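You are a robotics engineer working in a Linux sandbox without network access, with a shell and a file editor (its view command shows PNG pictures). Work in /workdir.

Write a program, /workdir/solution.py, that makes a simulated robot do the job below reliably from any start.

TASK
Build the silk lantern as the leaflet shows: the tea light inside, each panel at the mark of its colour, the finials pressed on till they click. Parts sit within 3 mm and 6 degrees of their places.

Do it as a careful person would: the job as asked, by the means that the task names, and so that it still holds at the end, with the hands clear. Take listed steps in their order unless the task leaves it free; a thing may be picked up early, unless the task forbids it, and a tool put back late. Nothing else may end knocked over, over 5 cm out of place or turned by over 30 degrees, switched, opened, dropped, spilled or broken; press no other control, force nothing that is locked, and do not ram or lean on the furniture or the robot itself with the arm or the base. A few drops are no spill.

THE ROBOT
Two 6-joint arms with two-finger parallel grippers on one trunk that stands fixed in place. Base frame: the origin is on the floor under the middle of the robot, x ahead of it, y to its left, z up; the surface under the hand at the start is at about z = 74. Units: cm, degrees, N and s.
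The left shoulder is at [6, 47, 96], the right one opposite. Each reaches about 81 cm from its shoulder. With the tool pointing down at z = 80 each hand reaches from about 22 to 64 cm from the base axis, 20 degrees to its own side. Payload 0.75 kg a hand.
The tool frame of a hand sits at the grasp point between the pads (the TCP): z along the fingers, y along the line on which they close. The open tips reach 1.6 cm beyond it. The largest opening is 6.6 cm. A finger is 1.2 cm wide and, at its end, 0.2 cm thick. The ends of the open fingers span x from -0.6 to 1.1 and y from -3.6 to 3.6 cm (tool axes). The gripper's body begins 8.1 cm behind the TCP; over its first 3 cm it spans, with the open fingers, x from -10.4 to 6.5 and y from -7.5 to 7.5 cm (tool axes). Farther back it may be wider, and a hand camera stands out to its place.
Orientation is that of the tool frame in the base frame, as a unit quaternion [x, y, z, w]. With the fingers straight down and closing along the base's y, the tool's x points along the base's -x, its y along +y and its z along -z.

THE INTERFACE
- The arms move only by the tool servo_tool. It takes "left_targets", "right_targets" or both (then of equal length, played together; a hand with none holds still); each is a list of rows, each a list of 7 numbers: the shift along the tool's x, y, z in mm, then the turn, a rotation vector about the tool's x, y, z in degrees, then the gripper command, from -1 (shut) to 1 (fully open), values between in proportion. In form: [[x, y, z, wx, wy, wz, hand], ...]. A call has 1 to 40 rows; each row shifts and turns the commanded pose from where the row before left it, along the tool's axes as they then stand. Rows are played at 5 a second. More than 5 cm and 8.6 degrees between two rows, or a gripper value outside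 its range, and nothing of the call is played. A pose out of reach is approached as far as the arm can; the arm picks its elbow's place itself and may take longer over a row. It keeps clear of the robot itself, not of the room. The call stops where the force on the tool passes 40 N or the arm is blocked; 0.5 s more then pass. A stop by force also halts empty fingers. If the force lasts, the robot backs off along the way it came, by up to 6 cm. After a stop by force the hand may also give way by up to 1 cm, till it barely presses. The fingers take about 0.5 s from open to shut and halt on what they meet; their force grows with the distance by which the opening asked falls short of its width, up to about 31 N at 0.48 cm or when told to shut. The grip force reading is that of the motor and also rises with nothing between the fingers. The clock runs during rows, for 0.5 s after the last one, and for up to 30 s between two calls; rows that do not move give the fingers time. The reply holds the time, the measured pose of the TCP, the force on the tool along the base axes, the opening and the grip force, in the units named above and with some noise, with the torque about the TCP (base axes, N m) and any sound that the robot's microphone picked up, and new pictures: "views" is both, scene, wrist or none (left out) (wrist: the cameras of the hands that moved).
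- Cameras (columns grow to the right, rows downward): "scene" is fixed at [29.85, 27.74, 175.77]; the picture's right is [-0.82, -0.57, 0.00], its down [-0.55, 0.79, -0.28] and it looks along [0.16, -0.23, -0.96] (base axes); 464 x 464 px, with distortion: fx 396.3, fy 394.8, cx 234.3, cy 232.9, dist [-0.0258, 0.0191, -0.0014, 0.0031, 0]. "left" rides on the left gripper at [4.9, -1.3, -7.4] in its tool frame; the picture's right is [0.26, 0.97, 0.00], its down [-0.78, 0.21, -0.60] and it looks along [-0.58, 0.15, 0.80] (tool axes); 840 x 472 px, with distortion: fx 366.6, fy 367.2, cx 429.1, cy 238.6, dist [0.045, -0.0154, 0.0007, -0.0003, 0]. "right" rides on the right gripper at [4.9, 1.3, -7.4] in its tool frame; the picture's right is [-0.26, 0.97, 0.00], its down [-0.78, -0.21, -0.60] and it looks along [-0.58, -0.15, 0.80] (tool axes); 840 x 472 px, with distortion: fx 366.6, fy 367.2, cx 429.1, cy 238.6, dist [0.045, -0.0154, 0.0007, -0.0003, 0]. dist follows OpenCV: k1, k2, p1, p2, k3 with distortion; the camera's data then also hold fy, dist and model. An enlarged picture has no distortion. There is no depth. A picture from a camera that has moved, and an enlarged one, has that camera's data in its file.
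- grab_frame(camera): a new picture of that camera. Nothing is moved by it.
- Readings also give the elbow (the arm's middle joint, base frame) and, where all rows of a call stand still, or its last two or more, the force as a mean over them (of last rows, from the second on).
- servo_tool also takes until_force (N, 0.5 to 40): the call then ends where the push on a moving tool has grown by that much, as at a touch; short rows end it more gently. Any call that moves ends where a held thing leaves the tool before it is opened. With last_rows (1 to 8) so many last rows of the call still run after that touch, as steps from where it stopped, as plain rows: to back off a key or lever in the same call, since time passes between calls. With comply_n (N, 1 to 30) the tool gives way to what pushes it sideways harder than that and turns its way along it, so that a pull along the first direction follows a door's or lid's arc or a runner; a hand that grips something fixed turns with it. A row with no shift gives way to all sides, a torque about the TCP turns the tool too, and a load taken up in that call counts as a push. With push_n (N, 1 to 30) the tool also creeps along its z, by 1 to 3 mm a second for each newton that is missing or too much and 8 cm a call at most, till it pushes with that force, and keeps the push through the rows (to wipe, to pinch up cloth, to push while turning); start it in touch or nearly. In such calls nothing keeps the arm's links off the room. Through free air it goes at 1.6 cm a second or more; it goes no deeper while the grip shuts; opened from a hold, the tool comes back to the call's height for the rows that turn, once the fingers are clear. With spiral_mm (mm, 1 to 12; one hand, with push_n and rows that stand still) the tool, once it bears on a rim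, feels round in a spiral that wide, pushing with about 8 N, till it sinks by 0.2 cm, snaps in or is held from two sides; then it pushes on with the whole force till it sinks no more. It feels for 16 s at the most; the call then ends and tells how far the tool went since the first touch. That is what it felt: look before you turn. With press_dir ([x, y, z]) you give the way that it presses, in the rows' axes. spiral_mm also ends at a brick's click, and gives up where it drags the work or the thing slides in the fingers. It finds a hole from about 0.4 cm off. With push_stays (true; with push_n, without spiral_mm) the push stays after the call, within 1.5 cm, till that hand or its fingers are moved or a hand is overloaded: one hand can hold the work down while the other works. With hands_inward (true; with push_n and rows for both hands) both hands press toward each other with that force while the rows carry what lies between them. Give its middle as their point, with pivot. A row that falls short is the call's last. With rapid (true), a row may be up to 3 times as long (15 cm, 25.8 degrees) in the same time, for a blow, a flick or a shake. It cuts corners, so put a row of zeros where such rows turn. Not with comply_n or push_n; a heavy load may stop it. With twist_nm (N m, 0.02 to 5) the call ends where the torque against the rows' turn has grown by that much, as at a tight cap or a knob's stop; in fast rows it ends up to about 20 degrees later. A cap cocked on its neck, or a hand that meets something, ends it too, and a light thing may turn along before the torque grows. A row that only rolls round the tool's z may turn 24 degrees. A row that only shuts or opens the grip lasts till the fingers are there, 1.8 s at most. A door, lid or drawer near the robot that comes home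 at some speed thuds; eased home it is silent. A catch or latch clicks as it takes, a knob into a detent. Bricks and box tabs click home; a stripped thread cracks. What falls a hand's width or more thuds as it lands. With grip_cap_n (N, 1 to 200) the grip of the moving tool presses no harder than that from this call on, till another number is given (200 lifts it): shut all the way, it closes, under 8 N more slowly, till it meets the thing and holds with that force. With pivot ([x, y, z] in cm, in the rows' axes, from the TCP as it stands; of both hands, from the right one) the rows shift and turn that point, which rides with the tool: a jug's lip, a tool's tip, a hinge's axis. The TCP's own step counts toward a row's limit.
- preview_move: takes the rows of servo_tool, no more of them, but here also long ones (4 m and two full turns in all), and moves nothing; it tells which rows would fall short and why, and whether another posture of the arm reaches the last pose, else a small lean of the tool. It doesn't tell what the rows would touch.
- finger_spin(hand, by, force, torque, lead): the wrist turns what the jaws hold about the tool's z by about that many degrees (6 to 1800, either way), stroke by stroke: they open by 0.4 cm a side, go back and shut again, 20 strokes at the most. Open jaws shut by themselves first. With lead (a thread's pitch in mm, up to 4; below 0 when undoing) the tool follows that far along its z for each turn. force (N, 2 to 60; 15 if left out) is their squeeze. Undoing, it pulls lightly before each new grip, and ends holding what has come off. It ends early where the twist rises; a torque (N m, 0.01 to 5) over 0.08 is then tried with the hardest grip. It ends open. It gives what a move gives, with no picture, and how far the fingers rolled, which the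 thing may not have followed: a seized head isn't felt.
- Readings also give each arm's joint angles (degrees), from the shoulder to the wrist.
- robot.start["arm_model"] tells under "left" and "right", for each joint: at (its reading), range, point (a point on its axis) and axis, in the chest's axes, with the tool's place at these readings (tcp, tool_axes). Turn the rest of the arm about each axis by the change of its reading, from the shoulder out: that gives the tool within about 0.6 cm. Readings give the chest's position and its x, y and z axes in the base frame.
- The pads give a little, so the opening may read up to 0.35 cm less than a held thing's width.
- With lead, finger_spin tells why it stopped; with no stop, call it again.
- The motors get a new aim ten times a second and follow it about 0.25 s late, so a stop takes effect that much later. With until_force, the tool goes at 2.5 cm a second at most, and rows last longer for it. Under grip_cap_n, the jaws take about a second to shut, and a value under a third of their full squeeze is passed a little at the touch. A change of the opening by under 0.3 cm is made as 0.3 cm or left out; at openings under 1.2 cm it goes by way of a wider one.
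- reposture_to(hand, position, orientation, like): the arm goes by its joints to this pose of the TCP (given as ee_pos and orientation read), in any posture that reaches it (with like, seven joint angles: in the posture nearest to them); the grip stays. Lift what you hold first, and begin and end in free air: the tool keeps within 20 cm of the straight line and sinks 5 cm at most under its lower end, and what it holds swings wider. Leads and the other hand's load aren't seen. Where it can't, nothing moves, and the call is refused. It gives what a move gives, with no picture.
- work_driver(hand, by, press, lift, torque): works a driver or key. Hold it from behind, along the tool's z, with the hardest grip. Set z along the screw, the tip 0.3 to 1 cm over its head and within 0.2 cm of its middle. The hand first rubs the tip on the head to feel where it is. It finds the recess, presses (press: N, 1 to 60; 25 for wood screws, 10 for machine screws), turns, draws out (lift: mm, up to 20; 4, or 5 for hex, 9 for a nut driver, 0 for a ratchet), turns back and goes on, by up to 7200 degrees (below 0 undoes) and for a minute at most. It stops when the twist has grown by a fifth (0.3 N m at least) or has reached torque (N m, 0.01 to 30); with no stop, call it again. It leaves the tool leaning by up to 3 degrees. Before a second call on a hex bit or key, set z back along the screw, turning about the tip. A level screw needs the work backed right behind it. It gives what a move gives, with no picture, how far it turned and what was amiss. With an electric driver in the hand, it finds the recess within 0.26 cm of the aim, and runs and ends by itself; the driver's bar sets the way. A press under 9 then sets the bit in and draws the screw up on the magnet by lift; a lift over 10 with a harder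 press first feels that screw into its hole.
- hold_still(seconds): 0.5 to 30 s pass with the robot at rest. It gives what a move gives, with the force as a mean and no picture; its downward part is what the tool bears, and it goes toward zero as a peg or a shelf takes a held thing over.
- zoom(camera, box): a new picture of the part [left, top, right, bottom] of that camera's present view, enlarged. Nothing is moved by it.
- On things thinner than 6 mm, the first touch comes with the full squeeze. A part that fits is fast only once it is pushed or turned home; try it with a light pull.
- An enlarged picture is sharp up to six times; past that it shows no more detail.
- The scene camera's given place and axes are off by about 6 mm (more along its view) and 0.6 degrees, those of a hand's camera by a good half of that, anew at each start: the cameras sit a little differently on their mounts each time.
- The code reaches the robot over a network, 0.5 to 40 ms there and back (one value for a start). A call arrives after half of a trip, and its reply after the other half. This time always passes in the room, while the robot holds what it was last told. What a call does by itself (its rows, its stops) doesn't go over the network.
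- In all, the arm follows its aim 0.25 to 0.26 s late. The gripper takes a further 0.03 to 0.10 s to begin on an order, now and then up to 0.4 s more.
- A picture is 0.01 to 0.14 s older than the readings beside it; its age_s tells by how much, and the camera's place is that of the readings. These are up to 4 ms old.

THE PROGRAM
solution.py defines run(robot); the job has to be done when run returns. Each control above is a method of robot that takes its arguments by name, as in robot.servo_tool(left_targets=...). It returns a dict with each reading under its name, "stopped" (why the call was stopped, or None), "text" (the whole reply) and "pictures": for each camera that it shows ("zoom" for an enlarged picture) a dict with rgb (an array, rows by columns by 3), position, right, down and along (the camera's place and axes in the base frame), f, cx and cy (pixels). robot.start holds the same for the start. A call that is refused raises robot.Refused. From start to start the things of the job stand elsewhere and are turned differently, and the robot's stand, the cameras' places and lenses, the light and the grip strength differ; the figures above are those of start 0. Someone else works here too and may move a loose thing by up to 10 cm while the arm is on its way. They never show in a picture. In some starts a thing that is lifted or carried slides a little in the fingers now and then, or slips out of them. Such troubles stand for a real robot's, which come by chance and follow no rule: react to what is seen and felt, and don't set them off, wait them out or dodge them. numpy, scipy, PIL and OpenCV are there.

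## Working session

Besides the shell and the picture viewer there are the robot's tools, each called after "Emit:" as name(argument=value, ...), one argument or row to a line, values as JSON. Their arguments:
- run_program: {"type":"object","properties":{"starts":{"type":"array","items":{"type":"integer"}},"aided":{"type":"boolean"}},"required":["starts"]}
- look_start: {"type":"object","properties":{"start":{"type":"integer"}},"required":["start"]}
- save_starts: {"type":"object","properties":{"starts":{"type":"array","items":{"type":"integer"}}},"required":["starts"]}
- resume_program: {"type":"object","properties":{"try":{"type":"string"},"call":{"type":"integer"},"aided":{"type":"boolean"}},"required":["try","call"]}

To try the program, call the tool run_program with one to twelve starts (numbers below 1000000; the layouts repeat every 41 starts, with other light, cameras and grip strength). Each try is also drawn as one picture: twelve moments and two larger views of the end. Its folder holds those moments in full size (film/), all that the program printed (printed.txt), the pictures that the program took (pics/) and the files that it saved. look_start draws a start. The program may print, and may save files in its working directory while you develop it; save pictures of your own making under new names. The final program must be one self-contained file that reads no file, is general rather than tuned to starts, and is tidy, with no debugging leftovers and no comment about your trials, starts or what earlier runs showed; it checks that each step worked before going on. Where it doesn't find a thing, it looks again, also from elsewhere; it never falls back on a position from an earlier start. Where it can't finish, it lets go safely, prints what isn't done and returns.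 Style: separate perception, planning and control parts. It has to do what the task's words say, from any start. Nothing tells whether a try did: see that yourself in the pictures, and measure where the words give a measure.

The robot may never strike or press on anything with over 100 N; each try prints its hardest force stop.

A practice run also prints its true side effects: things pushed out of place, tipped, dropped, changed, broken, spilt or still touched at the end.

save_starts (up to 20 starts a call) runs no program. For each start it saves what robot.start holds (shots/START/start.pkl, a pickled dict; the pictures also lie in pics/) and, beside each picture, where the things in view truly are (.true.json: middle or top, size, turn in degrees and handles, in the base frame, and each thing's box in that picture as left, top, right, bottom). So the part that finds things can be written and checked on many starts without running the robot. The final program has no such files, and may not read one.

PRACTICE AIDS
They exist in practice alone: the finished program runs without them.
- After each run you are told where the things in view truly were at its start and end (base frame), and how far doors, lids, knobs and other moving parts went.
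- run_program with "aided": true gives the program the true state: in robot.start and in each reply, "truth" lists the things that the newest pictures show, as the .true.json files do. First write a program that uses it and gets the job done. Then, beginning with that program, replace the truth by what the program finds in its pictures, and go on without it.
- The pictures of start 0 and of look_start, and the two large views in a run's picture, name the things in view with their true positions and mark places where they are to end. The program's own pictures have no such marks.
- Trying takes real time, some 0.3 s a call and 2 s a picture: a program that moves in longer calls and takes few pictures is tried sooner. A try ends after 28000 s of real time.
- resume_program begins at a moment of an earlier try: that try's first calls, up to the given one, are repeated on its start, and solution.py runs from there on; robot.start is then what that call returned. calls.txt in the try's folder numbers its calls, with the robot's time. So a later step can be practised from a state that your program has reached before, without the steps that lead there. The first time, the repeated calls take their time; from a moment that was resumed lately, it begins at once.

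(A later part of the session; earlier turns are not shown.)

```bash
cd /workdir; cat src/c_perception.py; cat dev/mk.sh; cat dev/main.py 2>/dev/null; ls dev
```

```text
# =============================================================================
# Perception
# =============================================================================

# Materials by log red/green, log green/blue and log brightness against the table: mean and spread.
FEATURES = np.array([[1, -1, 0], [0, 1, -1], BRIGHT], np.float32)
MATERIALS = {"table": ((0, 0, -.05), (.022, .022, .3)), "finger": ((.1, -.03, -1.2), (.03, .03, .2)),
             "brown": ((.34, .12, -.53), (.05, .045, .2)), "wood": ((.28, .26, -.15), (.06, .06, .3)),
             "shade": ((.34, .3, -1.1), (.09, .12, .25)), "gold": ((.31, .69, -.28), (.06, .11, .3)),
             "white": ((.12, -.02, .3), (.04, .04, .2)), "flame": ((.27, .38, -.07), (.06, .08, .25)),
             "yellow": ((.22, 1.08, -.3), (.07, .22, .35)), "red": ((1.2, -.1, -.7), (.22, .12, .35)),
             "blue": ((-.39, -.6, -.5), (.12, .12, .35)), "black": ((.14, -.05, -1.2), (.05, .05, .3))}


class View:
    """One picture of a hand camera. Points are given in the camera's frame."""

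    BINS = 8

    def __init__(self, picture):
        self.rgb = picture["rgb"]
        self.height, self.width = self.rgb.shape[:2]
        self.focal = np.array([picture["f"], picture.get("fy", picture["f"])])
        self.centre = np.array([picture["cx"], picture["cy"]]) - .5
        self.dist = np.array(picture.get("dist", np.zeros(5)), float)
        self.linear = (65535 * (np.arange(256) / 255) ** 2.2).astype(np.uint16)[self.rgb]
        self.hidden = np.zeros((self.height, self.width), np.uint8)
        self.reference = self.colour = self.distances = None

    def log_rgb(self):
        return np.log(cv2.GaussianBlur(self.rgb.astype(np.float32), (0, 0), 1.) + 12)

    def project(self, points):
        k1, k2, p1, p2, _ = self.dist
        depth = np.maximum(points[..., 2], .3)
        x, y = points[..., 0] / depth, points[..., 1] / depth
        r2 = np.minimum(x * x + y * y, 2.)
        gain = 1 + r2 * (k1 + r2 * k2)
        bent = np.stack([x * gain + 2 * p1 * x * y + p2 * (r2 + 2 * x * x),
                         y * gain + p1 * (r2 + 2 * y * y) + 2 * p2 * x * y], axis=-1)
        return bent * self.focal + self.centre

    def jacobian(self, points, origin):
        """Pixels per step of the body that carries the points, shape (n, 2, 6)."""
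        shifts = (self.project(points[:, None] + 1e-3 * np.eye(3)) - self.project(points)[:, None]) / 1e-3
        shifts = shifts.transpose(0, 2, 1)
        return np.concatenate([shifts, np.cross((points - origin)[:, None], shifts)], axis=2)

    def cover(self, points):
        hull = cv2.convexHull(np.clip(self.project(points), -5000, 5000).astype(np.int32))
        cv2.fillConvexPoly(self.hidden, hull, 1)
        cv2.polylines(self.hidden, [hull], True, 1, 9)

    def read(self, image, pixels):
        columns = np.clip(pixels[..., 0] + .5, 0, self.width - 1).astype(int)
        rows = np.clip(pixels[..., 1] + .5, 0, self.height - 1).astype(int)
        return image[rows, columns]

    def shows(self, pixels):
        inside = np.all((pixels > 3) & (pixels < [self.width - 4, self.height - 4]), axis=-1)
        return inside & (self.read(self.hidden, pixels) == 0)

    def balance(self, reference, finger_pixels):
        """Measures colours against the table's; if that is not known, the fingers tell it roughly."""
        features, reaches = cv2.transform(self.log_rgb(), FEATURES), (.025,)
        if reference is None:
            reference = np.median(self.read(features, finger_pixels), axis=0) - MATERIALS["finger"][0]
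            reaches = (.06, .03, .025)
        for reach in reaches:
            sample = features[::4, ::4][self.hidden[::4, ::4] == 0]
            sample = sample[np.all(np.abs(sample - reference) < (reach, reach, .7), axis=1)]
            if len(sample) > 600:
                reference = np.median(sample, axis=0)
        self.reference = reference.astype(np.float32)
        self.colour = (features - self.reference).astype(np.float16)

    def material(self, name, pixels=None):
        """How much some pixels, or all of them, look like the material, from 0 to 1."""
        if name.startswith("not "):
            return 1 - self.material(name[4:], pixels)
        mean, spread = np.array(MATERIALS[name], np.float32)
        away = ((self.colour if pixels is None else self.read(self.colour, pixels)) - mean) / spread
        return 1 / (1 + (np.einsum("...i,...i", away, away) / 5) ** 3)

    def pixels_of(self, name):
        return (self.material(name) > .5) & (self.hidden == 0)

    def rays(self, pixels):
        matrix = np.array([[self.focal[0], 0, self.centre[0]], [0, self.focal[1], self.centre[1]], [0, 0, 1]])
        flat = cv2.undistortPoints(pixels[:, None].astype(float), matrix, self.dist)[:, 0]
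        return np.c_[flat, np.ones(len(flat))]

    def edge_distances(self):
        """For each of several directions, the distance to the nearest edge, in quarter pixels."""
        if self.distances is None:
            log = self.log_rgb()
            dx, dy = (cv2.Sobel(log, cv2.CV_32F, *order, scale=1000 / 8) for order in ((1, 0), (0, 1)))
            edges = (cv2.Canny(dx.astype(np.int16), dy.astype(np.int16), 14, 30, L2gradient=True) > 0)
            edges &= self.hidden == 0
            doubled = np.arctan2(2 * (dx * dy)[edges].sum(1), (dx * dx - dy * dy)[edges].sum(1))
            maps = np.ones((self.BINS, self.height, self.width), np.uint8)
            for k in range(self.BINS):
                maps[k][edges] = np.abs(wrapped(doubled / 2 - k * np.pi / self.BINS, np.pi)) > 22 * DEG
            self.distances = np.array([cv2.convertScaleAbs(np.minimum(cv2.distanceTransform(m, cv2.DIST_L2, 3), 99), alpha=4)
                                       for m in maps])
        return self.distances

    def find_edges(self, pixels, normals, keys, reach):
        """The offset of the best edge near each pixel along its normal, and its contrast."""
        offsets = np.arange(-np.ceil(reach) - 3, np.ceil(reach) + 3.1, .5)
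        tangents = normals[:, ::-1] * [1, -1]
        line = pixels[:, None] + offsets[:, None] * normals[:, None]
        profile = np.mean([cv2.remap(self.linear, (line + along * tangents[:, None]).astype(np.float32),
                                     None, cv2.INTER_LINEAR, borderMode=cv2.BORDER_REPLICATE)
                           for along in (-1.5, -.5, .5, 1.5)], axis=0) / 65535
        slope = gaussian_filter1d(profile, 1.5, axis=1, order=1)
        level = gaussian_filter1d(profile, 3., axis=1) + .012
        relative, keyed = slope / level, np.any(keys, axis=1)[:, None]
        contrast = np.where(keyed, np.einsum("nkc,nc->nk", relative, keys), norm(relative, axis=2) / 3 ** .5)
        peaks = (contrast >= np.roll(contrast, 1, axis=1)) & (contrast >= np.roll(contrast, -1, axis=1))
        merit = np.sqrt(np.maximum(contrast, 0)) * np.exp(-(offsets / reach) ** 2)
        merit *= peaks & (np.abs(offsets) <= reach + .5)
        best, rows = np.clip(merit.argmax(axis=1), 4, len(offsets) - 5), np.arange(len(pixels))
        # Blur acts on linear light, so that is where the edge's exact place is taken from.
        direction = np.where(keyed, keys, relative[rows, best]) / level[rows, best]
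        rise = np.einsum("nkc,nc->nk", slope, direction)
        near = best[:, None] + np.arange(-2, 3)
        top = near[rows, rise[rows[:, None], near].argmax(axis=1)]
        before, peak, after = rise[rows, top - 1], rise[rows, top], rise[rows, top + 1]
        fraction = np.clip(.5 * (before - after) / np.minimum(before - 2 * peak + after, -1e-9), -1, 1)
        return offsets[top] + .5 * fraction, np.where(merit.max(axis=1) > 0, contrast[rows, best], 0)


def blocked(eye, points, boxes, shrink):
    """Which points lie behind one of the boxes, seen from the eye."""
    rays = points - eye
    rays = np.where(np.abs(rays) < 1e-9, 1e-9, rays)[:, None]
    half = boxes[:, 1] - shrink
    first, second = (boxes[:, 0] - half - eye) / rays, (boxes[:, 0] + half - eye) / rays
    enter, leave = np.minimum(first, second).max(axis=2), np.maximum(first, second).min(axis=2)
    return np.any((enter < leave) & (enter < 1) & (leave > 0), axis=1)


Fit = namedtuple("Fit", "pose information pull seen matched")


class Fitter:
    """Fits one shape to one view. Poses are in the camera's frame."""

    FLOOR = np.r_[[.008] * 3, [.04 * DEG] * 3]
    SHRINK = .35, .014

    def __init__(self, view, shape, others=()):
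        self.view, self.shape, self.others = view, shape, others

    def in_sight(self, points, own_pose=None):
        """Which of some points nothing hides."""
        clear = self.view.shows(self.view.project(points)) & (points[:, 2] > 1.5)
        bodies = [(boxes, pose, -.04) for boxes, pose in self.others]
        if own_pose is not None and len(self.shape.boxes) and not self.shape.round:
            bodies.append((self.shape.boxes, own_pose, .04))
        for boxes, pose, shrink in bodies:
            back = inverse(pose)
            clear[clear] = ~blocked(back[:3, 3], carry(back, points[clear]), boxes, shrink)
        return clear

    def likeness(self, poses, exact=False):
        """How well the colours agree at each of the poses, and what share of the spots is in sight."""
        view, shape = self.view, self.shape
        turned = poses[:, :3, :3].transpose(0, 2, 1)
        points = shape.spot @ turned + poses[:, None, :3, 3]
        pixels = view.project(points)
        facing = np.sum(points * (shape.facing @ turned), axis=2) <= 0
        shown = self.in_sight(points.reshape(-1, 3)).reshape(facing.shape) if exact else view.shows(pixels)
        shown &= facing
        scores = []
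        for material in np.unique(shape.material):
            these = shape.material == material
            values = view.material(material, pixels[:, these]) * shown[:, these]
            scores.append((values.sum(axis=1) + .25) / (shown[:, these].sum(axis=1) + .5))
        return np.prod(scores, axis=0) ** (1 / len(scores)), shown.sum(axis=1) / facing.sum(axis=1)

    def samples(self, pose):
        """The edge samples to be seen, their keys, and the pixels of edge each stands for."""
        shape = self.shape
        sight = inverse(pose)[:3, 3] - shape.point
        front1, front2 = np.sum(sight * shape.face1, axis=1) > 0, np.sum(sight * shape.face2, axis=1) > 0
        index = np.flatnonzero((front1 != front2) | (front1 & shape.crease))
        index = index[self.in_sight(carry(pose, shape.point[index]), pose)]
        ends = [self.view.project(carry(pose, shape.point[index] + sign * shape.length[index, None]
                                        * shape.tangent[index] / 2)) for sign in (1, -1)]
        lengths = norm(ends[0] - ends[1], axis=1)
        strides = np.floor(np.cumsum(np.minimum(lengths, 3)) / 3)
        keep = np.diff(strides, prepend=0) > 0
        index, lengths = index[keep], np.maximum(lengths[keep], 3)
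        flat = np.all(shape.face1[index] == shape.face2[index], axis=1)
        keyed = flat | (front1 != front2)[index]
        return index, shape.key[index] * keyed[:, None], lengths

    def traces(self, pose, index):
        """Pixels, edge normals (towards the keyed side) and Jacobians of some samples."""
        points = carry(pose, self.shape.point[index])
        jacobian = self.view.jacobian(points, pose[:3, 3])
        tangents, sides = (np.einsum("nij,nj->ni", jacobian[:, :, :3], vectors[index] @ pose[:3, :3].T)
                           for vectors in (self.shape.tangent, self.shape.side))
        normals = tangents[:, ::-1] * [1, -1] / (norm(tangents, axis=1, keepdims=True) + 1e-9)
        normals *= np.where(np.sum(normals * sides, axis=1) < 0, -1, 1)[:, None]
        return self.view.project(points), normals, jacobian

    def search(self, prior, spread, rng):
        """A few poses within the prior's spread at which the outline lies on edges."""
        index, _, lengths = self.samples(prior)
        if len(index) < 6:
            return []
        index = index[np.searchsorted(np.cumsum(lengths), (np.arange(130) + .5) / 130 * lengths.sum())]
        _, _, jacobian = self.traces(prior, index)
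        root = np.linalg.cholesky(spread + 1e-10 * np.eye(6))
        pixels_per_sigma, axes = np.linalg.svd((jacobian @ root).reshape(-1, 6) / len(index) ** .5,
                                               full_matrices=False)[1:]
        if pixels_per_sigma[0] < 1.2:
            return [prior]
        root = root @ axes.T
        cloud = rng.normal(size=(int(np.clip(400 * pixels_per_sigma[0], 1200, 6000)), 6)) * 1.3
        blur = max(2., .45 * pixels_per_sigma[0])
        while True:
            scores = self.chamfer(prior, index, cloud @ root.T, blur) - .004 * np.sum(cloud ** 2, axis=1)
            cloud = cloud[np.argsort(-scores)]
            leaders = cloud[distinct(cloud[:400] * pixels_per_sigma, blur, 40)]
            if blur < 1.6:
                break
            blur *= .62
            jitter = np.minimum(blur / (pixels_per_sigma + 1e-9), .6)
            parents = leaders[(rng.random(1000) ** 2 * len(leaders)).astype(int)]
            cloud = np.vstack([leaders, parents + rng.normal(size=parents.shape) * jitter * .7])
        leaders = leaders[distinct(leaders * pixels_per_sigma, 3., 3)]
        return [prior] + [nudged(prior, root @ leader) for leader in leaders]

    def chamfer(self, pose, index, steps, blur):
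        """How well the samples lie on edges of their direction after each of the steps."""
        view, normals = self.view, self.traces(pose, index)[1]
        bins = np.round(np.arctan2(normals[:, 1], normals[:, 0]) / np.pi * view.BINS).astype(int) % view.BINS
        turns = Rotation.from_rotvec(steps[:, 3:]).as_matrix() @ pose[:3, :3]
        points = self.shape.point[index] @ turns.transpose(0, 2, 1) + (pose[:3, 3] + steps[:, :3])[:, None]
        pixels = view.project(points.astype(np.float32))
        columns = np.clip(pixels[..., 0] + .5, 0, view.width - 1).astype(int)
        rows = np.clip(pixels[..., 1] + .5, 0, view.height - 1).astype(int)
        closeness = 1 / (1 + (view.edge_distances()[bins, rows, columns] / (4 * blur)) ** 2)
        return np.where(view.shows(pixels), closeness, .3).mean(axis=1)

    def refine(self, pose, prior, spread):
        """Pulls the shape onto the nearest edges. A seventh unknown is by how much all of them seem shifted inward."""
        stiffness = np.pad(np.linalg.inv(spread + 1e-10 * np.eye(6)), (0, 1))
        shrinking = np.hypot(self.SHRINK[0], self.SHRINK[1] * self.view.focal[0] / max(pose[2, 3], 5))
        for stage, reach in enumerate((3.5, 2.5, 2., 1.5)):
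            if stage in (0, 2):
                index, keys, lengths = self.samples(pose)
                if len(index) < 6:
                    return None
            pixels, normals, jacobian = self.traces(pose, index)
            offsets, contrast = self.view.find_edges(pixels, normals, keys, reach)
            rows = np.c_[np.einsum("ni,nij->nj", normals, jacobian), np.ones(len(index))]
            trust = contrast ** 2 / (contrast ** 2 + .012 ** 2)
            away, step = np.r_[step_between(prior, pose), 0], np.zeros(7)
            for tolerance in (reach, .6 * reach, .45 * reach):
                weights = trust / (1 + ((offsets - rows @ step) / tolerance) ** 2) ** 2
                # The samples of one line share their bias, so a long line counts for little more.
                shared = np.bincount(self.shape.line[index], weights)[self.shape.line[index]]
                weights /= .4 ** 2 + shared * .2 ** 2
                information, pull = (rows.T * weights) @ rows, (rows.T * weights) @ offsets
                information[6, 6] += shrinking ** -2
                step = np.linalg.solve(information + stiffness, pull - stiffness @ away)
            pose = nudged(pose, step[:6])
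        hits = trust * np.exp(-.5 * ((offsets - rows @ step) / .8) ** 2)
        self.debug = pixels, hits, offsets - rows @ step, index, contrast
        reduce = np.c_[np.eye(6), -information[:6, 6] / information[6, 6]]
        information, pull = reduce @ information[:, :6], reduce @ (pull - information @ step)
        soften = np.linalg.inv(2 * np.eye(6) + information * self.FLOOR ** 2)
        return Fit(pose, soften @ information, soften @ pull, lengths.sum(), hits @ lengths / lengths.sum())

    def locate(self, prior, spread, rng):
        """The best fit within the prior's spread, or None if too little would be in sight."""
        stiffness = np.linalg.inv(spread + 1e-10 * np.eye(6))

        def merit(fit):
            away = step_between(prior, fit.pose)
            return fit.matched - .004 * away @ stiffness @ away

        fits = [self.refine(pose, prior, spread) for pose in self.search(prior, spread, rng)]
        return max(filter(None, fits), key=merit, default=None)


def distinct(points, spacing, most):
    """Indices of the first points that keep the spacing from those before them."""
    free, chosen = np.ones(len(points), bool), []
    while free.any() and len(chosen) < most:
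        chosen.append(free.argmax())
        free &= norm(points - points[chosen[-1]], axis=1) > spacing
    return chosen
#!/bin/bash
# builds a development solution.py
cd /workdir
cat src/*.py dev/rec.py > solution.py
cat >> solution.py <<EOT

def run(robot):
    r=REC[0]=Recorder(robot);hooks()
    S=int(os.getcwd().split('start')[-1])
    if 1000<=S<3000 or 4000<=S<5000:
        to_do=Builder.to_do;Builder.to_do=lambda s:[t for t in to_do(s) if t[0].kind in (("finial",) if S<2000 else ("post","panel") if S<3000 else ("post","frame","finial"))]
    try:
        b=Builder(r);b.build();b.finish()
    except Exception:traceback.print_exc(file=open('notes.txt','a'));print('EXC')
    finally:r.save()
EOT
python -c "import solution"
dv.py
ed.py
kin.py
met.py
mk.sh
plansim.py
plot.py
ps.sh
rec.py
replay.py
rstat.py
sh.py
xlib.py
```

```bash
cd /workdir; du -sh runs/03[0-5]_* | awk '{s+=$1} END{print NR}'; for d in runs/03[0-4]_start*; do rm -rf $d/raw_*.png $d/fit_*.jpg $d/pics; done; df -h . | tail -1; bash dev/mk.sh
```

```text
48
/dev/vda        252G   38G   44G  47% /
```

Emit:
run_program(
  starts=[6174,6183,6191,6192,6197,6200,6206,6220],
)

```text
start 6174: the program ran to its end; ended at 1680 s after 1023 calls; force stops 0; side effects: none; picture: runs/036_start6174/film.png
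truly, at the start (base frame, cm): lantern base middle [54.5, 9.4, 80.3], turned -137.0 degrees; grooved post middle [54.5, -8.0, 79.5], turned -90.0 degrees; grooved post middle [61.0, -8.0, 79.5], turned -90.0 degrees; grooved post middle [54.5, -14.0, 79.5], turned -90.0 degrees; grooved post middle [61.0, -14.0, 79.5], turned -90.0 degrees; battery tea light middle [35.0, 32.8, 76.5], turned 114.0 degrees; red silk panel middle [50.4, 32.7, 79.3], turned -107.0 degrees; blue silk panel middle [60.9, 29.4, 79.3], turned -107.0 degrees; black silk panel middle [55.7, 31.1, 79.3], turned -107.0 degrees; yellow silk panel middle [45.2, 34.3, 79.3], turned -107.0 degrees; lantern top frame middle [43.2, -15.5, 76.4], turned -90.0 degrees; gold finial middle [55.0, -19.7, 75.8], turned 90.0 degrees; gold finial middle [63.4, -21.3, 75.8], turned -166.0 degrees; gold finial middle [54.4, -28.9, 74.9], turned 177.0 degrees; gold finial middle [62.9, -28.7, 74.9], turned -160.0 degrees; panel board middle [50.6, 32.6, 75.3], turned -107.0 degrees
truly, at the end (base frame, cm): lantern base middle [39.1, 4.8, 80.3], turned 168.0 degrees; grooved post middle [35.2, 10.8, 80.1], turned -12.0 degrees; grooved post middle [33.1, 0.9, 80.1], turned -11.0 degrees; grooved post middle [43.0, -1.1, 80.1], turned -13.0 degrees; battery tea light middle [39.1, 4.8, 77.1], turned -78.0 degrees; red silk panel middle [40.2, 9.7, 80.3], turned 168.0 degrees; blue silk panel middle [34.2, 5.9, 80.3], turned -102.0 degrees; black silk panel middle [38.1, -0.1, 80.3], turned 168.0 degrees; lantern top frame middle [39.1, 4.8, 85.3], turned -12.0 degrees; gold finial middle [45.0, 8.7, 86.8], turned 69.0 degrees; gold finial middle [35.2, 10.8, 86.8], turned -147.0 degrees; gold finial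 middle [43.0, -1.1, 86.8], turned 167.0 degrees; gold finial middle [33.2, 1.0, 86.8], turned 34.0 degrees; panel board middle [50.5, 32.7, 75.3], turned -107.0 degrees; post board middle [50.0, -15.6, 75.2], turned -90.0 degrees
Trouble: the red panel is not where it was
The lantern is built.
calls 1023 pictures 229 t 1680.0 real 2220 s, in calls 1830 s

start 6183: the program ran to its end; ended at 1772 s after 1074 calls; force stops 0; side effects: none; picture: runs/036_start6183/film.png
truly, at the start (base frame, cm): lantern base middle [48.1, -3.1, 80.3], turned -73.0 degrees; grooved post middle [53.3, -20.1, 79.5], turned -94.0 degrees; grooved post middle [59.8, -20.6, 79.5], turned -94.0 degrees; grooved post middle [52.9, -26.1, 79.5], turned -94.0 degrees; grooved post middle [59.4, -26.6, 79.5], turned -94.0 degrees; battery tea light middle [38.6, 15.8, 76.7], turned -152.0 degrees; red silk panel middle [51.0, 17.1, 79.3], turned -98.0 degrees; blue silk panel middle [61.9, 15.6, 79.3], turned -98.0 degrees; black silk panel middle [56.5, 16.4, 79.3], turned -98.0 degrees; yellow silk panel middle [45.6, 17.9, 79.3], turned -98.0 degrees; lantern top frame middle [41.5, -26.8, 76.4], turned -94.0 degrees; gold finial middle [53.9, -34.3, 75.8], turned -57.0 degrees; gold finial middle [60.4, -32.4, 75.8], turned -17.0 degrees; gold finial middle [46.2, -42.7, 75.0], turned -85.0 degrees; gold finial middle [61.4, -41.3, 74.9], turned -158.0 degrees; panel board middle [51.2, 17.1, 75.3], turned -98.0 degrees
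truly, at the end (base frame, cm): lantern base middle [37.9, -0.1, 80.3], turned -95.0 degrees; grooved post middle [32.5, -4.6, 80.1], turned -94.0 degrees; grooved post middle [43.3, 4.5, 80.1], turned -95.0 degrees; grooved post middle [42.5, -5.5, 80.1], turned -4.0 degrees; battery tea light middle [38.0, -0.1, 77.1], turned -18.0 degrees; blue silk panel middle [37.6, -5.1, 80.3], turned -5.0 degrees; black silk panel middle [42.9, -0.5, 80.3], turned -95.0 degrees; yellow silk panel middle [38.3, 4.9, 80.3], turned -5.0 degrees; lantern top frame middle [38.0, -0.1, 85.3], turned 175.0 degrees; gold finial middle [33.4, 5.3, 86.8], turned 26.0 degrees; gold finial middle [42.5, -5.5, 86.8], turned 7.0 degrees; gold finial middle [43.4, 4.4, 86.8], turned -137.0 degrees; gold finial middle [32.5, -4.7, 86.8], turned 96.0 degrees; post board middle [48.3, -27.3, 75.2], turned -94.0 degrees; panel board middle [50.6, 17.4, 75.3], turned -97.0 degrees
Trouble: the finial is not where it was
The lantern is built.
calls 1074 pictures 237 t 1771.5 real 2243 s, in calls 1829 s

start 6191: the program ran to its end; ended at 1827 s after 1086 calls; force stops 0; side effects: none; picture: runs/036_start6191/film.png
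truly, at the start (base frame, cm): lantern base middle [47.6, -0.8, 80.3], turned -178.0 degrees; grooved post middle [50.7, -18.0, 79.5], turned -92.0 degrees; grooved post middle [57.2, -18.2, 79.5], turned -92.0 degrees; grooved post middle [50.5, -24.0, 79.5], turned -92.0 degrees; grooved post middle [57.0, -24.2, 79.5], turned -92.0 degrees; battery tea light middle [30.7, 17.6, 76.4], turned 99.0 degrees; red silk panel middle [45.8, 25.4, 79.3], turned -89.0 degrees; blue silk panel middle [56.8, 25.6, 79.3], turned -89.0 degrees; black silk panel middle [51.3, 25.5, 79.3], turned -89.0 degrees; yellow silk panel middle [40.3, 25.3, 79.3], turned -89.0 degrees; lantern top frame middle [39.1, -25.1, 76.4], turned -92.0 degrees; gold finial middle [52.0, -28.4, 75.8], turned 79.0 degrees; gold finial middle [56.6, -29.9, 75.8], turned 88.0 degrees; gold finial middle [52.6, -35.8, 75.8], turned -164.0 degrees; gold finial middle [60.7, -35.8, 74.9], turned -90.0 degrees; post board middle [45.9, -25.3, 75.2], turned -92.0 degrees
truly, at the end (base frame, cm): lantern base middle [34.7, 5.2, 80.3], turned -162.0 degrees; grooved post middle [37.9, 11.5, 80.2], turned -70.0 degrees; grooved post middle [41.0, 2.1, 80.1], turned -162.0 degrees; battery tea light middle [34.7, 5.1, 77.1], turned 29.0 degrees; red silk panel middle [33.2, 9.9, 80.3], turned 18.0 degrees; black silk panel middle [36.3, 0.5, 80.3], turned 18.0 degrees; yellow silk panel middle [39.4, 6.8, 80.3], turned -71.0 degrees; lantern top frame middle [34.7, 5.1, 85.3], turned 108.0 degrees; gold finial middle [41.0, 2.0, 86.8], turned 17.0 degrees; gold finial middle [28.4, 8.4, 86.8], turned 127.0 degrees; gold finial middle [37.9, 11.5, 86.8], turned 178.0 degrees; gold finial middle [31.5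, -1.1, 86.8], turned -27.0 degrees; post board middle [45.9, -25.3, 75.2], turned -92.0 degrees; panel board middle [46.0, 25.4, 75.3], turned -89.0 degrees
The lantern is built.
calls 1086 pictures 241 t 1827.4 real 2302 s, in calls 1890 s

start 6192: the program ran to its end; ended at 1680 s after 1088 calls; force stops 0; side effects: none; picture: runs/036_start6192/film.png
truly, at the start (base frame, cm): lantern base middle [46.9, 1.7, 80.3], turned -154.0 degrees; grooved post middle [48.5, -19.7, 79.5], turned -80.0 degrees; grooved post middle [54.8, -18.5, 79.5], turned -80.0 degrees; grooved post middle [49.5, -25.6, 79.5], turned -80.0 degrees; grooved post middle [55.9, -24.4, 79.5], turned -80.0 degrees; battery tea light middle [29.7, 29.4, 76.4], turned 164.0 degrees; red silk panel middle [44.9, 22.5, 79.3], turned -90.0 degrees; blue silk panel middle [55.9, 22.5, 79.3], turned -90.0 degrees; black silk panel middle [50.4, 22.5, 79.3], turned -90.0 degrees; yellow silk panel middle [39.4, 22.5, 79.3], turned -90.0 degrees; lantern top frame middle [38.7, -29.1, 76.4], turned -80.0 degrees; gold finial middle [51.0, -31.1, 75.8], turned 100.0 degrees; gold finial middle [54.8, -30.3, 75.8], turned -107.0 degrees; gold finial middle [51.9, -36.0, 75.8], turned 100.0 degrees; gold finial middle [60.2, -38.0, 74.9], turned 9.0 degrees; post board middle [45.4, -27.8, 75.2], turned -80.0 degrees
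truly, at the end (base frame, cm): lantern base middle [33.9, 0.0, 80.3], turned 168.0 degrees; grooved post middle [30.1, 6.0, 80.1], turned -102.0 degrees; grooved post middle [28.0, -3.8, 80.1], turned 168.0 degrees; grooved post middle [39.9, 3.8, 80.1], turned -102.0 degrees; grooved post middle [37.8, -5.9, 80.1], turned 168.0 degrees; battery tea light middle [33.9, 0.0, 77.1], turned -35.0 degrees; red silk panel middle [35.0, 4.9, 80.3], turned 168.0 degrees; blue silk panel middle [29.0, 1.0, 80.3], turned -102.0 degrees; black silk panel middle [32.9, -4.9, 80.3], turned -12.0 degrees; yellow silk panel middle [38.8, -1.1, 80.3], turned 78.0 degrees; lantern top frame middle [33.9, 0.0, 85.3], turned 168.0 degrees; gold finial middle [30.1, 6.0, 86.8], turned -134.0 degrees; gold finial middle [37.8, -5.9, 86.8], turned -80.0 degrees; gold finial middle [39.9, 3.9, 86.8], turned 81.0 degrees; gold finial middle [28.0, -3.8, 86.8], turned -164.0 degrees; post board middle [45.4, -27.8, 75.2], turned -80.0 degrees
The lantern is built.
calls 1088 pictures 228 t 1680.2 real 2330 s, in calls 1949 s

start 6197: the program ran to its end; ended at 1658 s after 1067 calls; force stops 0; side effects: none; picture: runs/036_start6197/film.png
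truly, at the start (base frame, cm): lantern base middle [45.2, 5.6, 80.3], turned -119.0 degrees; grooved post middle [48.9, -12.0, 79.5], turned -90.0 degrees; grooved post middle [55.4, -12.0, 79.5], turned -90.0 degrees; grooved post middle [48.9, -18.0, 79.5], turned -90.0 degrees; grooved post middle [55.4, -18.0, 79.5], turned -90.0 degrees; battery tea light middle [30.5, 22.9, 76.5], turned -156.0 degrees; red silk panel middle [45.3, 26.7, 79.3], turned -90.0 degrees; blue silk panel middle [56.3, 26.8, 79.3], turned -90.0 degrees; black silk panel middle [50.8, 26.7, 79.3], turned -90.0 degrees; yellow silk panel middle [39.8, 26.7, 79.3], turned -90.0 degrees; lantern top frame middle [37.6, -19.4, 76.4], turned -90.0 degrees; gold finial middle [46.8, -23.2, 75.8], turned 49.0 degrees; gold finial middle [53.2, -22.8, 75.8], turned -98.0 degrees; gold finial middle [47.6, -33.2, 74.9], turned 155.0 degrees; gold finial middle [60.4, -29.8, 75.0], turned -53.0 degrees; post board middle [44.4, -19.5, 75.2], turned -90.0 degrees
truly, at the end (base frame, cm): lantern base middle [34.0, 1.4, 80.3], turned -101.0 degrees; grooved post middle [30.0, 7.2, 80.1], turned -11.0 degrees; grooved post middle [39.8, 5.3, 80.1], turned -101.0 degrees; grooved post middle [38.0, -4.5, 80.1], turned -11.0 degrees; battery tea light middle [34.0, 1.4, 77.1], turned 13.0 degrees; red silk panel middle [29.0, 2.3, 80.3], turned 79.0 degrees; blue silk panel middle [33.0, -3.5, 80.3], turned -11.0 degrees; black silk panel middle [38.9, 0.4, 80.3], turned 79.0 degrees; yellow silk panel middle [34.9, 6.2, 80.3], turned 169.0 degrees; lantern top frame middle [34.0, 1.3, 85.3], turned 169.0 degrees; gold finial middle [39.8, 5.3, 86.8], turned -9.0 degrees; gold finial middle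 [30.0, 7.2, 86.8], turned -58.0 degrees; gold finial middle [28.1, -2.6, 86.8], turned 72.0 degrees; gold finial middle [37.9, -4.5, 86.8], turned -18.0 degrees; panel board middle [45.4, 26.7, 75.3], turned -90.0 degrees; post board middle [44.4, -19.5, 75.2], turned -90.0 degrees
The lantern is built.
calls 1067 pictures 229 t 1658.4 real 2196 s, in calls 1817 s

start 6200: the program ran to its end; ended at 1673 s after 1037 calls; force stops 0; side effects: none; picture: runs/036_start6200/film.png
truly, at the start (base frame, cm): lantern base middle [49.9, 5.9, 80.3], turned -115.0 degrees; grooved post middle [55.0, -13.6, 79.5], turned -87.0 degrees; grooved post middle [61.5, -13.3, 79.5], turned -87.0 degrees; grooved post middle [55.2, -19.6, 79.5], turned -87.0 degrees; grooved post middle [61.7, -19.3, 79.5], turned -87.0 degrees; battery tea light middle [36.4, 24.8, 76.7], turned 162.0 degrees; red silk panel middle [49.8, 26.1, 79.3], turned -91.0 degrees; blue silk panel middle [60.8, 25.9, 79.3], turned -91.0 degrees; black silk panel middle [55.3, 26.0, 79.3], turned -91.0 degrees; yellow silk panel middle [44.3, 26.2, 79.3], turned -91.0 degrees; lantern top frame middle [44.0, -21.6, 76.4], turned -87.0 degrees; gold finial middle [60.1, -26.9, 75.8], turned -87.0 degrees; panel board middle [50.0, 26.1, 75.3], turned -91.0 degrees
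truly, at the end (base frame, cm): lantern base middle [37.5, 4.0, 80.3], turned -101.0 degrees; grooved post middle [43.3, 7.9, 80.1], turned -11.0 degrees; grooved post middle [31.6, 0.1, 80.1], turned -11.0 degrees; grooved post middle [41.4, -1.9, 80.1], turned -102.0 degrees; grooved post middle [33.6, 9.9, 80.1], turned -11.0 degrees; battery tea light middle [37.5, 4.1, 77.1], turned -55.0 degrees; blue silk panel middle [36.5, -0.9, 80.3], turned -11.0 degrees; black silk panel middle [42.4, 3.0, 80.3], turned -101.0 degrees; yellow silk panel middle [38.5, 8.9, 80.3], turned 169.0 degrees; lantern top frame middle [37.5, 4.0, 85.3], turned -11.0 degrees; gold finial middle [43.4, 8.0, 86.8], turned 78.0 degrees; gold finial middle [41.4, -1.9, 86.8], turned 1.0 degrees; gold finial middle [33.6, 9.9, 86.8], turned -48.0 degrees; gold finial middle [31.6, 0.1, 86.8], turned -145.0 degrees; panel board middle [50.0, 26.2, 75.3], turned -91.0 degrees; post board middle [50.8, -21.3, 75.2], turned -87.0 degrees
Trouble: the black panel is not where it was
The lantern is built.
calls 1037 pictures 232 t 1673.3 real 2205 s, in calls 1810 s

start 6206: the program ran to its end; ended at 1549 s after 960 calls; force stops 0; side effects: none; picture: runs/036_start6206/film.png
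truly, at the start (base frame, cm): lantern base middle [46.9, 0.9, 80.3], turned 23.0 degrees; grooved post middle [49.5, -17.0, 79.5], turned -87.0 degrees; grooved post middle [56.0, -16.7, 79.5], turned -87.0 degrees; grooved post middle [49.8, -23.0, 79.5], turned -87.0 degrees; grooved post middle [56.3, -22.6, 79.5], turned -87.0 degrees; battery tea light middle [35.6, 28.3, 76.7], turned 172.0 degrees; red silk panel middle [46.7, 23.7, 79.3], turned -88.0 degrees; blue silk panel middle [57.6, 24.1, 79.3], turned -88.0 degrees; black silk panel middle [52.1, 23.9, 79.3], turned -88.0 degrees; yellow silk panel middle [41.2, 23.5, 79.3], turned -88.0 degrees; lantern top frame middle [38.6, -25.0, 76.4], turned -87.0 degrees; gold finial middle [48.3, -28.3, 75.8], turned 3.0 degrees; gold finial middle [57.8, -31.3, 75.8], turned -103.0 degrees; gold finial middle [54.9, -37.0, 74.9], turned 170.0 degrees; gold finial middle [58.5, -36.8, 74.9], turned 19.0 degrees; panel board middle [46.8, 23.7, 75.3], turned -88.0 degrees
truly, at the end (base frame, cm): lantern base middle [32.8, 0.9, 80.3], turned -5.0 degrees; grooved post middle [28.3, 6.4, 80.1], turned -95.0 degrees; grooved post middle [27.4, -3.6, 80.2], turned -5.0 degrees; grooved post middle [38.3, 5.5, 80.2], turned -95.0 degrees; grooved post middle [37.3, -4.5, 80.1], turned -5.0 degrees; battery tea light middle [32.9, 0.9, 77.1], turned -63.0 degrees; red silk panel middle [32.4, -4.0, 80.3], turned 174.0 degrees; blue silk panel middle [37.8, 0.5, 80.3], turned -96.0 degrees; black silk panel middle [33.3, 5.9, 80.3], turned -5.0 degrees; yellow silk panel middle [27.9, 1.4, 80.3], turned 85.0 degrees; lantern top frame middle [32.8, 0.9, 85.3], turned 175.0 degrees; gold finial middle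 [38.3, 5.5, 86.8], turned -47.0 degrees; gold finial middle [28.3, 6.3, 86.8], turned -42.0 degrees; gold finial middle [37.4, -4.5, 86.8], turned 9.0 degrees; gold finial middle [27.4, -3.6, 86.8], turned 146.0 degrees; post board middle [45.3, -24.7, 75.2], turned -87.0 degrees
The lantern is built.
calls 960 pictures 224 t 1548.5 real 2072 s, in calls 1664 s

start 6220: the program ran to its end; ended at 1749 s after 1161 calls; force stops 0; side effects: none; picture: runs/036_start6220/film.png
truly, at the start (base frame, cm): lantern base middle [47.0, 9.4, 80.3], turned -119.0 degrees; grooved post middle [44.5, -8.0, 79.5], turned -90.0 degrees; grooved post middle [51.0, -8.0, 79.5], turned -90.0 degrees; grooved post middle [44.5, -14.0, 79.5], turned -90.0 degrees; grooved post middle [51.0, -14.0, 79.5], turned -90.0 degrees; battery tea light middle [27.8, 39.5, 76.4], turned 167.0 degrees; red silk panel middle [41.2, 30.9, 79.3], turned -89.0 degrees; blue silk panel middle [52.2, 31.0, 79.3], turned -89.0 degrees; black silk panel middle [46.7, 31.0, 79.3], turned -89.0 degrees; yellow silk panel middle [35.7, 30.8, 79.3], turned -89.0 degrees; lantern top frame middle [33.2, -15.5, 76.4], turned -90.0 degrees; gold finial middle [42.7, -18.3, 75.8], turned -79.0 degrees; gold finial middle [47.7, -21.2, 75.8], turned 140.0 degrees; gold finial middle [39.7, -28.9, 74.9], turned 21.0 degrees; gold finial middle [48.4, -24.8, 75.8], turned -91.0 degrees; panel board middle [41.4, 30.9, 75.3], turned -89.0 degrees
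truly, at the end (base frame, cm): lantern base middle [29.7, 4.3, 80.3], turned 173.0 degrees; grooved post middle [25.3, 9.9, 80.1], turned -7.0 degrees; grooved post middle [24.2, 0.0, 80.1], turned -97.0 degrees; grooved post middle [35.3, 8.7, 80.1], turned -97.0 degrees; grooved post middle [34.1, -1.3, 80.1], turned -7.0 degrees; battery tea light middle [29.7, 4.3, 77.1], turned 164.0 degrees; red silk panel middle [30.3, 9.2, 80.3], turned 173.0 degrees; blue silk panel middle [24.7, 4.9, 80.3], turned -96.0 degrees; black silk panel middle [29.2, -0.6, 80.3], turned 173.0 degrees; yellow silk panel middle [34.6, 3.7, 80.3], turned 83.0 degrees; lantern top frame middle [29.7, 4.3, 85.3], turned 83.0 degrees; gold finial middle [35.2, 8.7, 86.8], turned -131.0 degrees; gold finial middle [34.1, -1.2, 86.8], turned -149.0 degrees; gold finial middle [24.1, -0.1, 86.8], turned -70.0 degrees; gold finial middle [25.3, 9.8, 86.8], turned -115.0 degrees; panel board middle [41.1, 30.9, 75.3], turned -89.0 degrees
Trouble: no clear way
The lantern is built.
calls 1161 pictures 224 t 1749.3 real 2386 s, in calls 2019 s
```

```bash
cd /workdir; for d in runs/036_start*; do echo "== $d"; grep -E "PLAN (tea light|finial)|TROUBLE|STOP|gap (3\.[3-9]|1\.|2\.0)|PRESSED" $d/notes.txt | cut -c1-130; done
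```

```text
== runs/036_start6174
50 t131.6 PLAN tea light [36.1  32.79 75.65] left tilt 20.0 [0.66 0.   2.33] None 4.66
59 t150.9 gap 3.68
69 t168.5 PLAN tea light [38.42 18.   74.95] left tilt -0.0 [0.3 0.  2.5] 0 0.08
80 t183.6 gap 3.67
469 t786.3 TROUBLE the red panel is not where it was
736 t1218.5 PLAN finial [ 55.53 -19.88  75.81] right tilt -32.0 [-0.33  0.    2.  ] 0 3.03
745 t1246.8 gap 1.63
798 t1305.2 PLAN finial [ 63.88 -21.52  75.84] right tilt -32.0 [-0.33  0.    2.  ] 0 2.42
807 t1322.3 gap 1.67
854 t1376.3 PLAN finial [ 50.44 -33.66  74.86] right tilt -0.0 [ 0.3  -1.25  1.05] None 8.55
865 t1396.4 gap 2.03
885 t1433.7 PLAN finial [ 52.55 -40.58  74.77] right tilt -45.0 [-0.6   0.    1.93] 0 4.6
895 t1462.0 gap 1.66
932 t1508.0 PLAN finial [ 63.44 -28.85  74.76] right tilt -90.0 [-1.27  0.    1.2 ] None 9.05
944 t1531.0 gap 1.7
965 t1574.7 PLAN finial [ 52.65 -40.5   74.77] right tilt -45.0 [-0.6   0.    1.93] 0 4.57
976 t1594.7 gap 1.66
== runs/036_start6183
54 t151.0 PLAN tea light [38.31 16.09 75.78] left tilt -0.0 [0.3 0.  2.5] 0 0.35
64 t170.7 gap 3.67
700 t1134.1 PLAN finial [ 46.26 -42.42  74.99] right tilt -20.0 [-0.08  0.    2.  ] 0 1.37
710 t1166.8 gap 1.69
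756 t1219.0 PLAN finial [ 53.92 -33.89  75.77] right tilt -10.0 [0.12 0.   1.97] 0 0.82
766 t1238.9 gap 1.69
846 t1333.4 PRESSED True left 180.0
848 t1335.9 PLAN finial [ 60.37 -32.    75.77] right tilt -10.0 [0.12 0.   1.97] 0 0.64
858 t1353.8 gap 1.67
887 t1392.8 PLAN finial [ 61.5  -40.81  74.77] right tilt 90.0 [1.27 0.   0.6 ] None 8.77
897 t1411.3 gap 1.65
917 t1449.5 PLAN finial [ 52.99 -51.99  74.77] right tilt 90.0 [1.27 0.   0.6 ] None 8.61
927 t1468.9 gap 1.64
948 t1505.8 PLAN finial [ 52.51 -53.5   74.82] right tilt -45.0 [-0.6   0.    1.93] 0 4.58
953 t1518.8 TROUBLE the finial is not where it was
980 t1584.3 PLAN finial [ 54.37 -48.19  74.79] right tilt -0.0 [0.3  1.25 1.05] None 8.64
990 t1611.0 gap 2.03
1010 t1646.0 PLAN finial [ 48.64 -42.54  74.76] right tilt -45.0 [-0.6   0.    1.93] 0 4.66
1021 t1673.5 gap 1.65
== runs/036_start6191
92 t255.1 PLAN tea light [31.08 17.31 75.58] left tilt -0.0 [0.3 0.  2.5] 0 2.64
102 t275.2 gap 3.67
826 t1389.5 PLAN finial [ 52.37 -36.11  75.62] right tilt -32.0 [-0.33  0.    2.  ] 0 2.4
836 t1417.8 gap 1.67
867 t1460.2 PLAN finial [ 51.78 -28.67  75.63] right tilt -32.0 [-0.33  0.    2.  ] 0 2.3
878 t1482.6 gap 1.69
954 t1583.5 PRESSED True left 170.0
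956 t1586.0 PLAN finial [ 56.32 -30.27  75.65] right tilt -32.0 [-0.33  0.    2.  ] 0 2.33
967 t1605.7 gap 1.64
1004 t1657.6 PLAN finial [ 60.47 -36.2   74.61] right tilt -90.0 [-1.27  0.    1.2 ] None 8.88
1014 t1677.4 gap 1.69
1035 t1716.1 PLAN finial [ 49.19 -54.44  74.7 ] right tilt -45.0 [-0.6   0.    1.93] 0 4.6
1044 t1741.7 gap 1.67
== runs/036_start6192
65 t183.0 PLAN tea light [29.23 29.21 75.49] left tilt -0.0 [0.3 0.  2.5] 0 1.67
76 t202.2 gap 3.67
802 t1257.3 PLAN finial [ 51.17 -36.08  75.92] right tilt -20.0 [-0.08  0.    2.  ] 0 0.94
812 t1292.2 gap 1.66
861 t1349.8 PLAN finial [ 50.27 -31.17  75.9 ] right tilt -10.0 [0.12 0.   1.97] 0 0.64
871 t1370.2 gap 1.66
918 t1426.1 STOPPED stopped in row 3 (right hand): it sank and bears again, or is held from two sides; the commanded pose is now t
969 t1489.0 PRESSED True left 180.0
971 t1491.5 PLAN finial [ 54.   -30.42  75.92] right tilt -10.0 [0.12 0.   1.97] 0 0.58
982 t1510.9 gap 1.66
1027 t1566.5 PLAN finial [ 59.36 -38.    74.96] right tilt 45.0 [1.03 0.   1.5 ] 0 8.04
1036 t1584.8 gap 1.66
== runs/036_start6197
70 t194.6 PLAN tea light [30.4  23.18 75.67] left tilt -0.0 [0.3 0.  2.5] 0 1.18
81 t213.3 gap 3.69
808 t1253.6 PLAN finial [ 46.81 -22.68  75.79] right tilt -20.0 [-0.08  0.    2.  ] 0 1.05
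817 t1280.9 gap 1.69
858 t1330.8 PLAN finial [ 53.22 -22.21  75.78] right tilt -10.0 [0.12 0.   1.97] 0 0.85
867 t1348.7 gap 1.69
911 t1398.8 PLAN finial [ 60.59 -29.05  74.96] right tilt -10.0 [0.12 0.   1.97] 0 0.68
920 t1417.7 gap 1.64
983 t1489.3 PLAN finial [ 47.82 -32.67  74.83] right tilt -70.0 [-1.29  0.    0.75] None 9.36
993 t1510.2 gap 1.69
1013 t1546.1 PLAN finial [ 51.4  -36.13  74.76] right tilt -45.0 [-0.6   0.    1.93] 0 4.67
1024 t1572.0 gap 1.69
== runs/036_start6200
75 t211.9 PLAN tea light [36.56 24.5  75.86] left tilt -0.0 [0.3 0.  2.5] 0 0.14
86 t237.1 gap 3.67
567 t931.0 TROUBLE the black panel is not where it was
747 t1245.5 PLAN finial [ 55.8  -25.38  75.78] right tilt -32.0 [-0.33  0.    2.  ] 0 2.42
757 t1269.2 gap 1.65
833 t1359.0 PRESSED True left 180.0
835 t1361.4 PLAN finial [ 59.85 -27.03  75.77] right tilt -20.0 [-0.08  0.    2.  ] 0 1.25
845 t1379.4 gap 1.65
894 t1436.5 PLAN finial [ 63.24 -23.39  75.78] right tilt -20.0 [-0.08  0.    2.  ] 0 1.05
904 t1456.0 gap 1.69
951 t1510.7 PLAN finial [ 64.62 -33.43  74.78] right tilt -90.0 [-1.27  0.    1.2 ] None 9.1
963 t1533.0 gap 1.7
982 t1567.8 PLAN finial [ 52.46 -51.27  74.82] right tilt -45.0 [-0.6   0.    1.93] 0 4.6
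992 t1587.1 gap 1.66
== runs/036_start6206
76 t228.1 PLAN tea light [34.8  28.55 75.68] left tilt -0.0 [0.3 0.  2.5] 0 0.13
86 t246.0 gap 3.67
742 t1207.6 PLAN finial [ 47.69 -28.08  75.87] right tilt -20.0 [-0.08  0.    2.  ] 0 0.96
751 t1234.2 gap 1.68
806 t1296.3 PLAN finial [ 57.18 -30.98  75.9 ] right tilt -10.0 [0.12 0.   1.97] 0 0.64
816 t1316.0 gap 1.64
858 t1367.0 PLAN finial [ 54.35 -36.68  74.94] right tilt -45.0 [-0.6   0.    1.93] 0 5.08
870 t1391.5 gap 1.68
906 t1440.7 PLAN finial [ 58.07 -36.48  74.87] right tilt -45.0 [-0.6   0.    1.93] 0 6.22
917 t1464.0 gap 1.68
== runs/036_start6220
64 t171.8 PLAN tea light [27.37 39.2  75.31] left tilt -0.0 [0.3 0.  2.5] 0 1.27
74 t189.4 gap 3.67
774 t1143.9 TROUBLE no clear way
884 t1344.7 PLAN finial [ 42.9  -18.11  76.  ] right tilt -20.0 [-0.08  0.    2.  ] 0 1.21
894 t1372.2 gap 1.68
976 t1469.4 PRESSED True left 180.0
978 t1471.9 PLAN finial [ 48.6  -24.57  75.99] right tilt -20.0 [-0.08  0.    2.  ] 0 0.92
989 t1492.3 gap 1.69
1047 t1558.1 PLAN finial [ 47.89 -20.97  75.99] right tilt -10.0 [0.12 0.   1.97] 0 0.57
1056 t1576.9 gap 1.65
1088 t1617.5 PLAN finial [ 39.87 -28.64  75.01] right tilt -45.0 [-0.6   0.    1.93] 0 4.6
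1099 t1638.8 gap 1.65
1136 t1694.8 STOPPED stopped in row 3 (right hand): it sank and bears again, or is held from two sides; the commanded pose is now 
```

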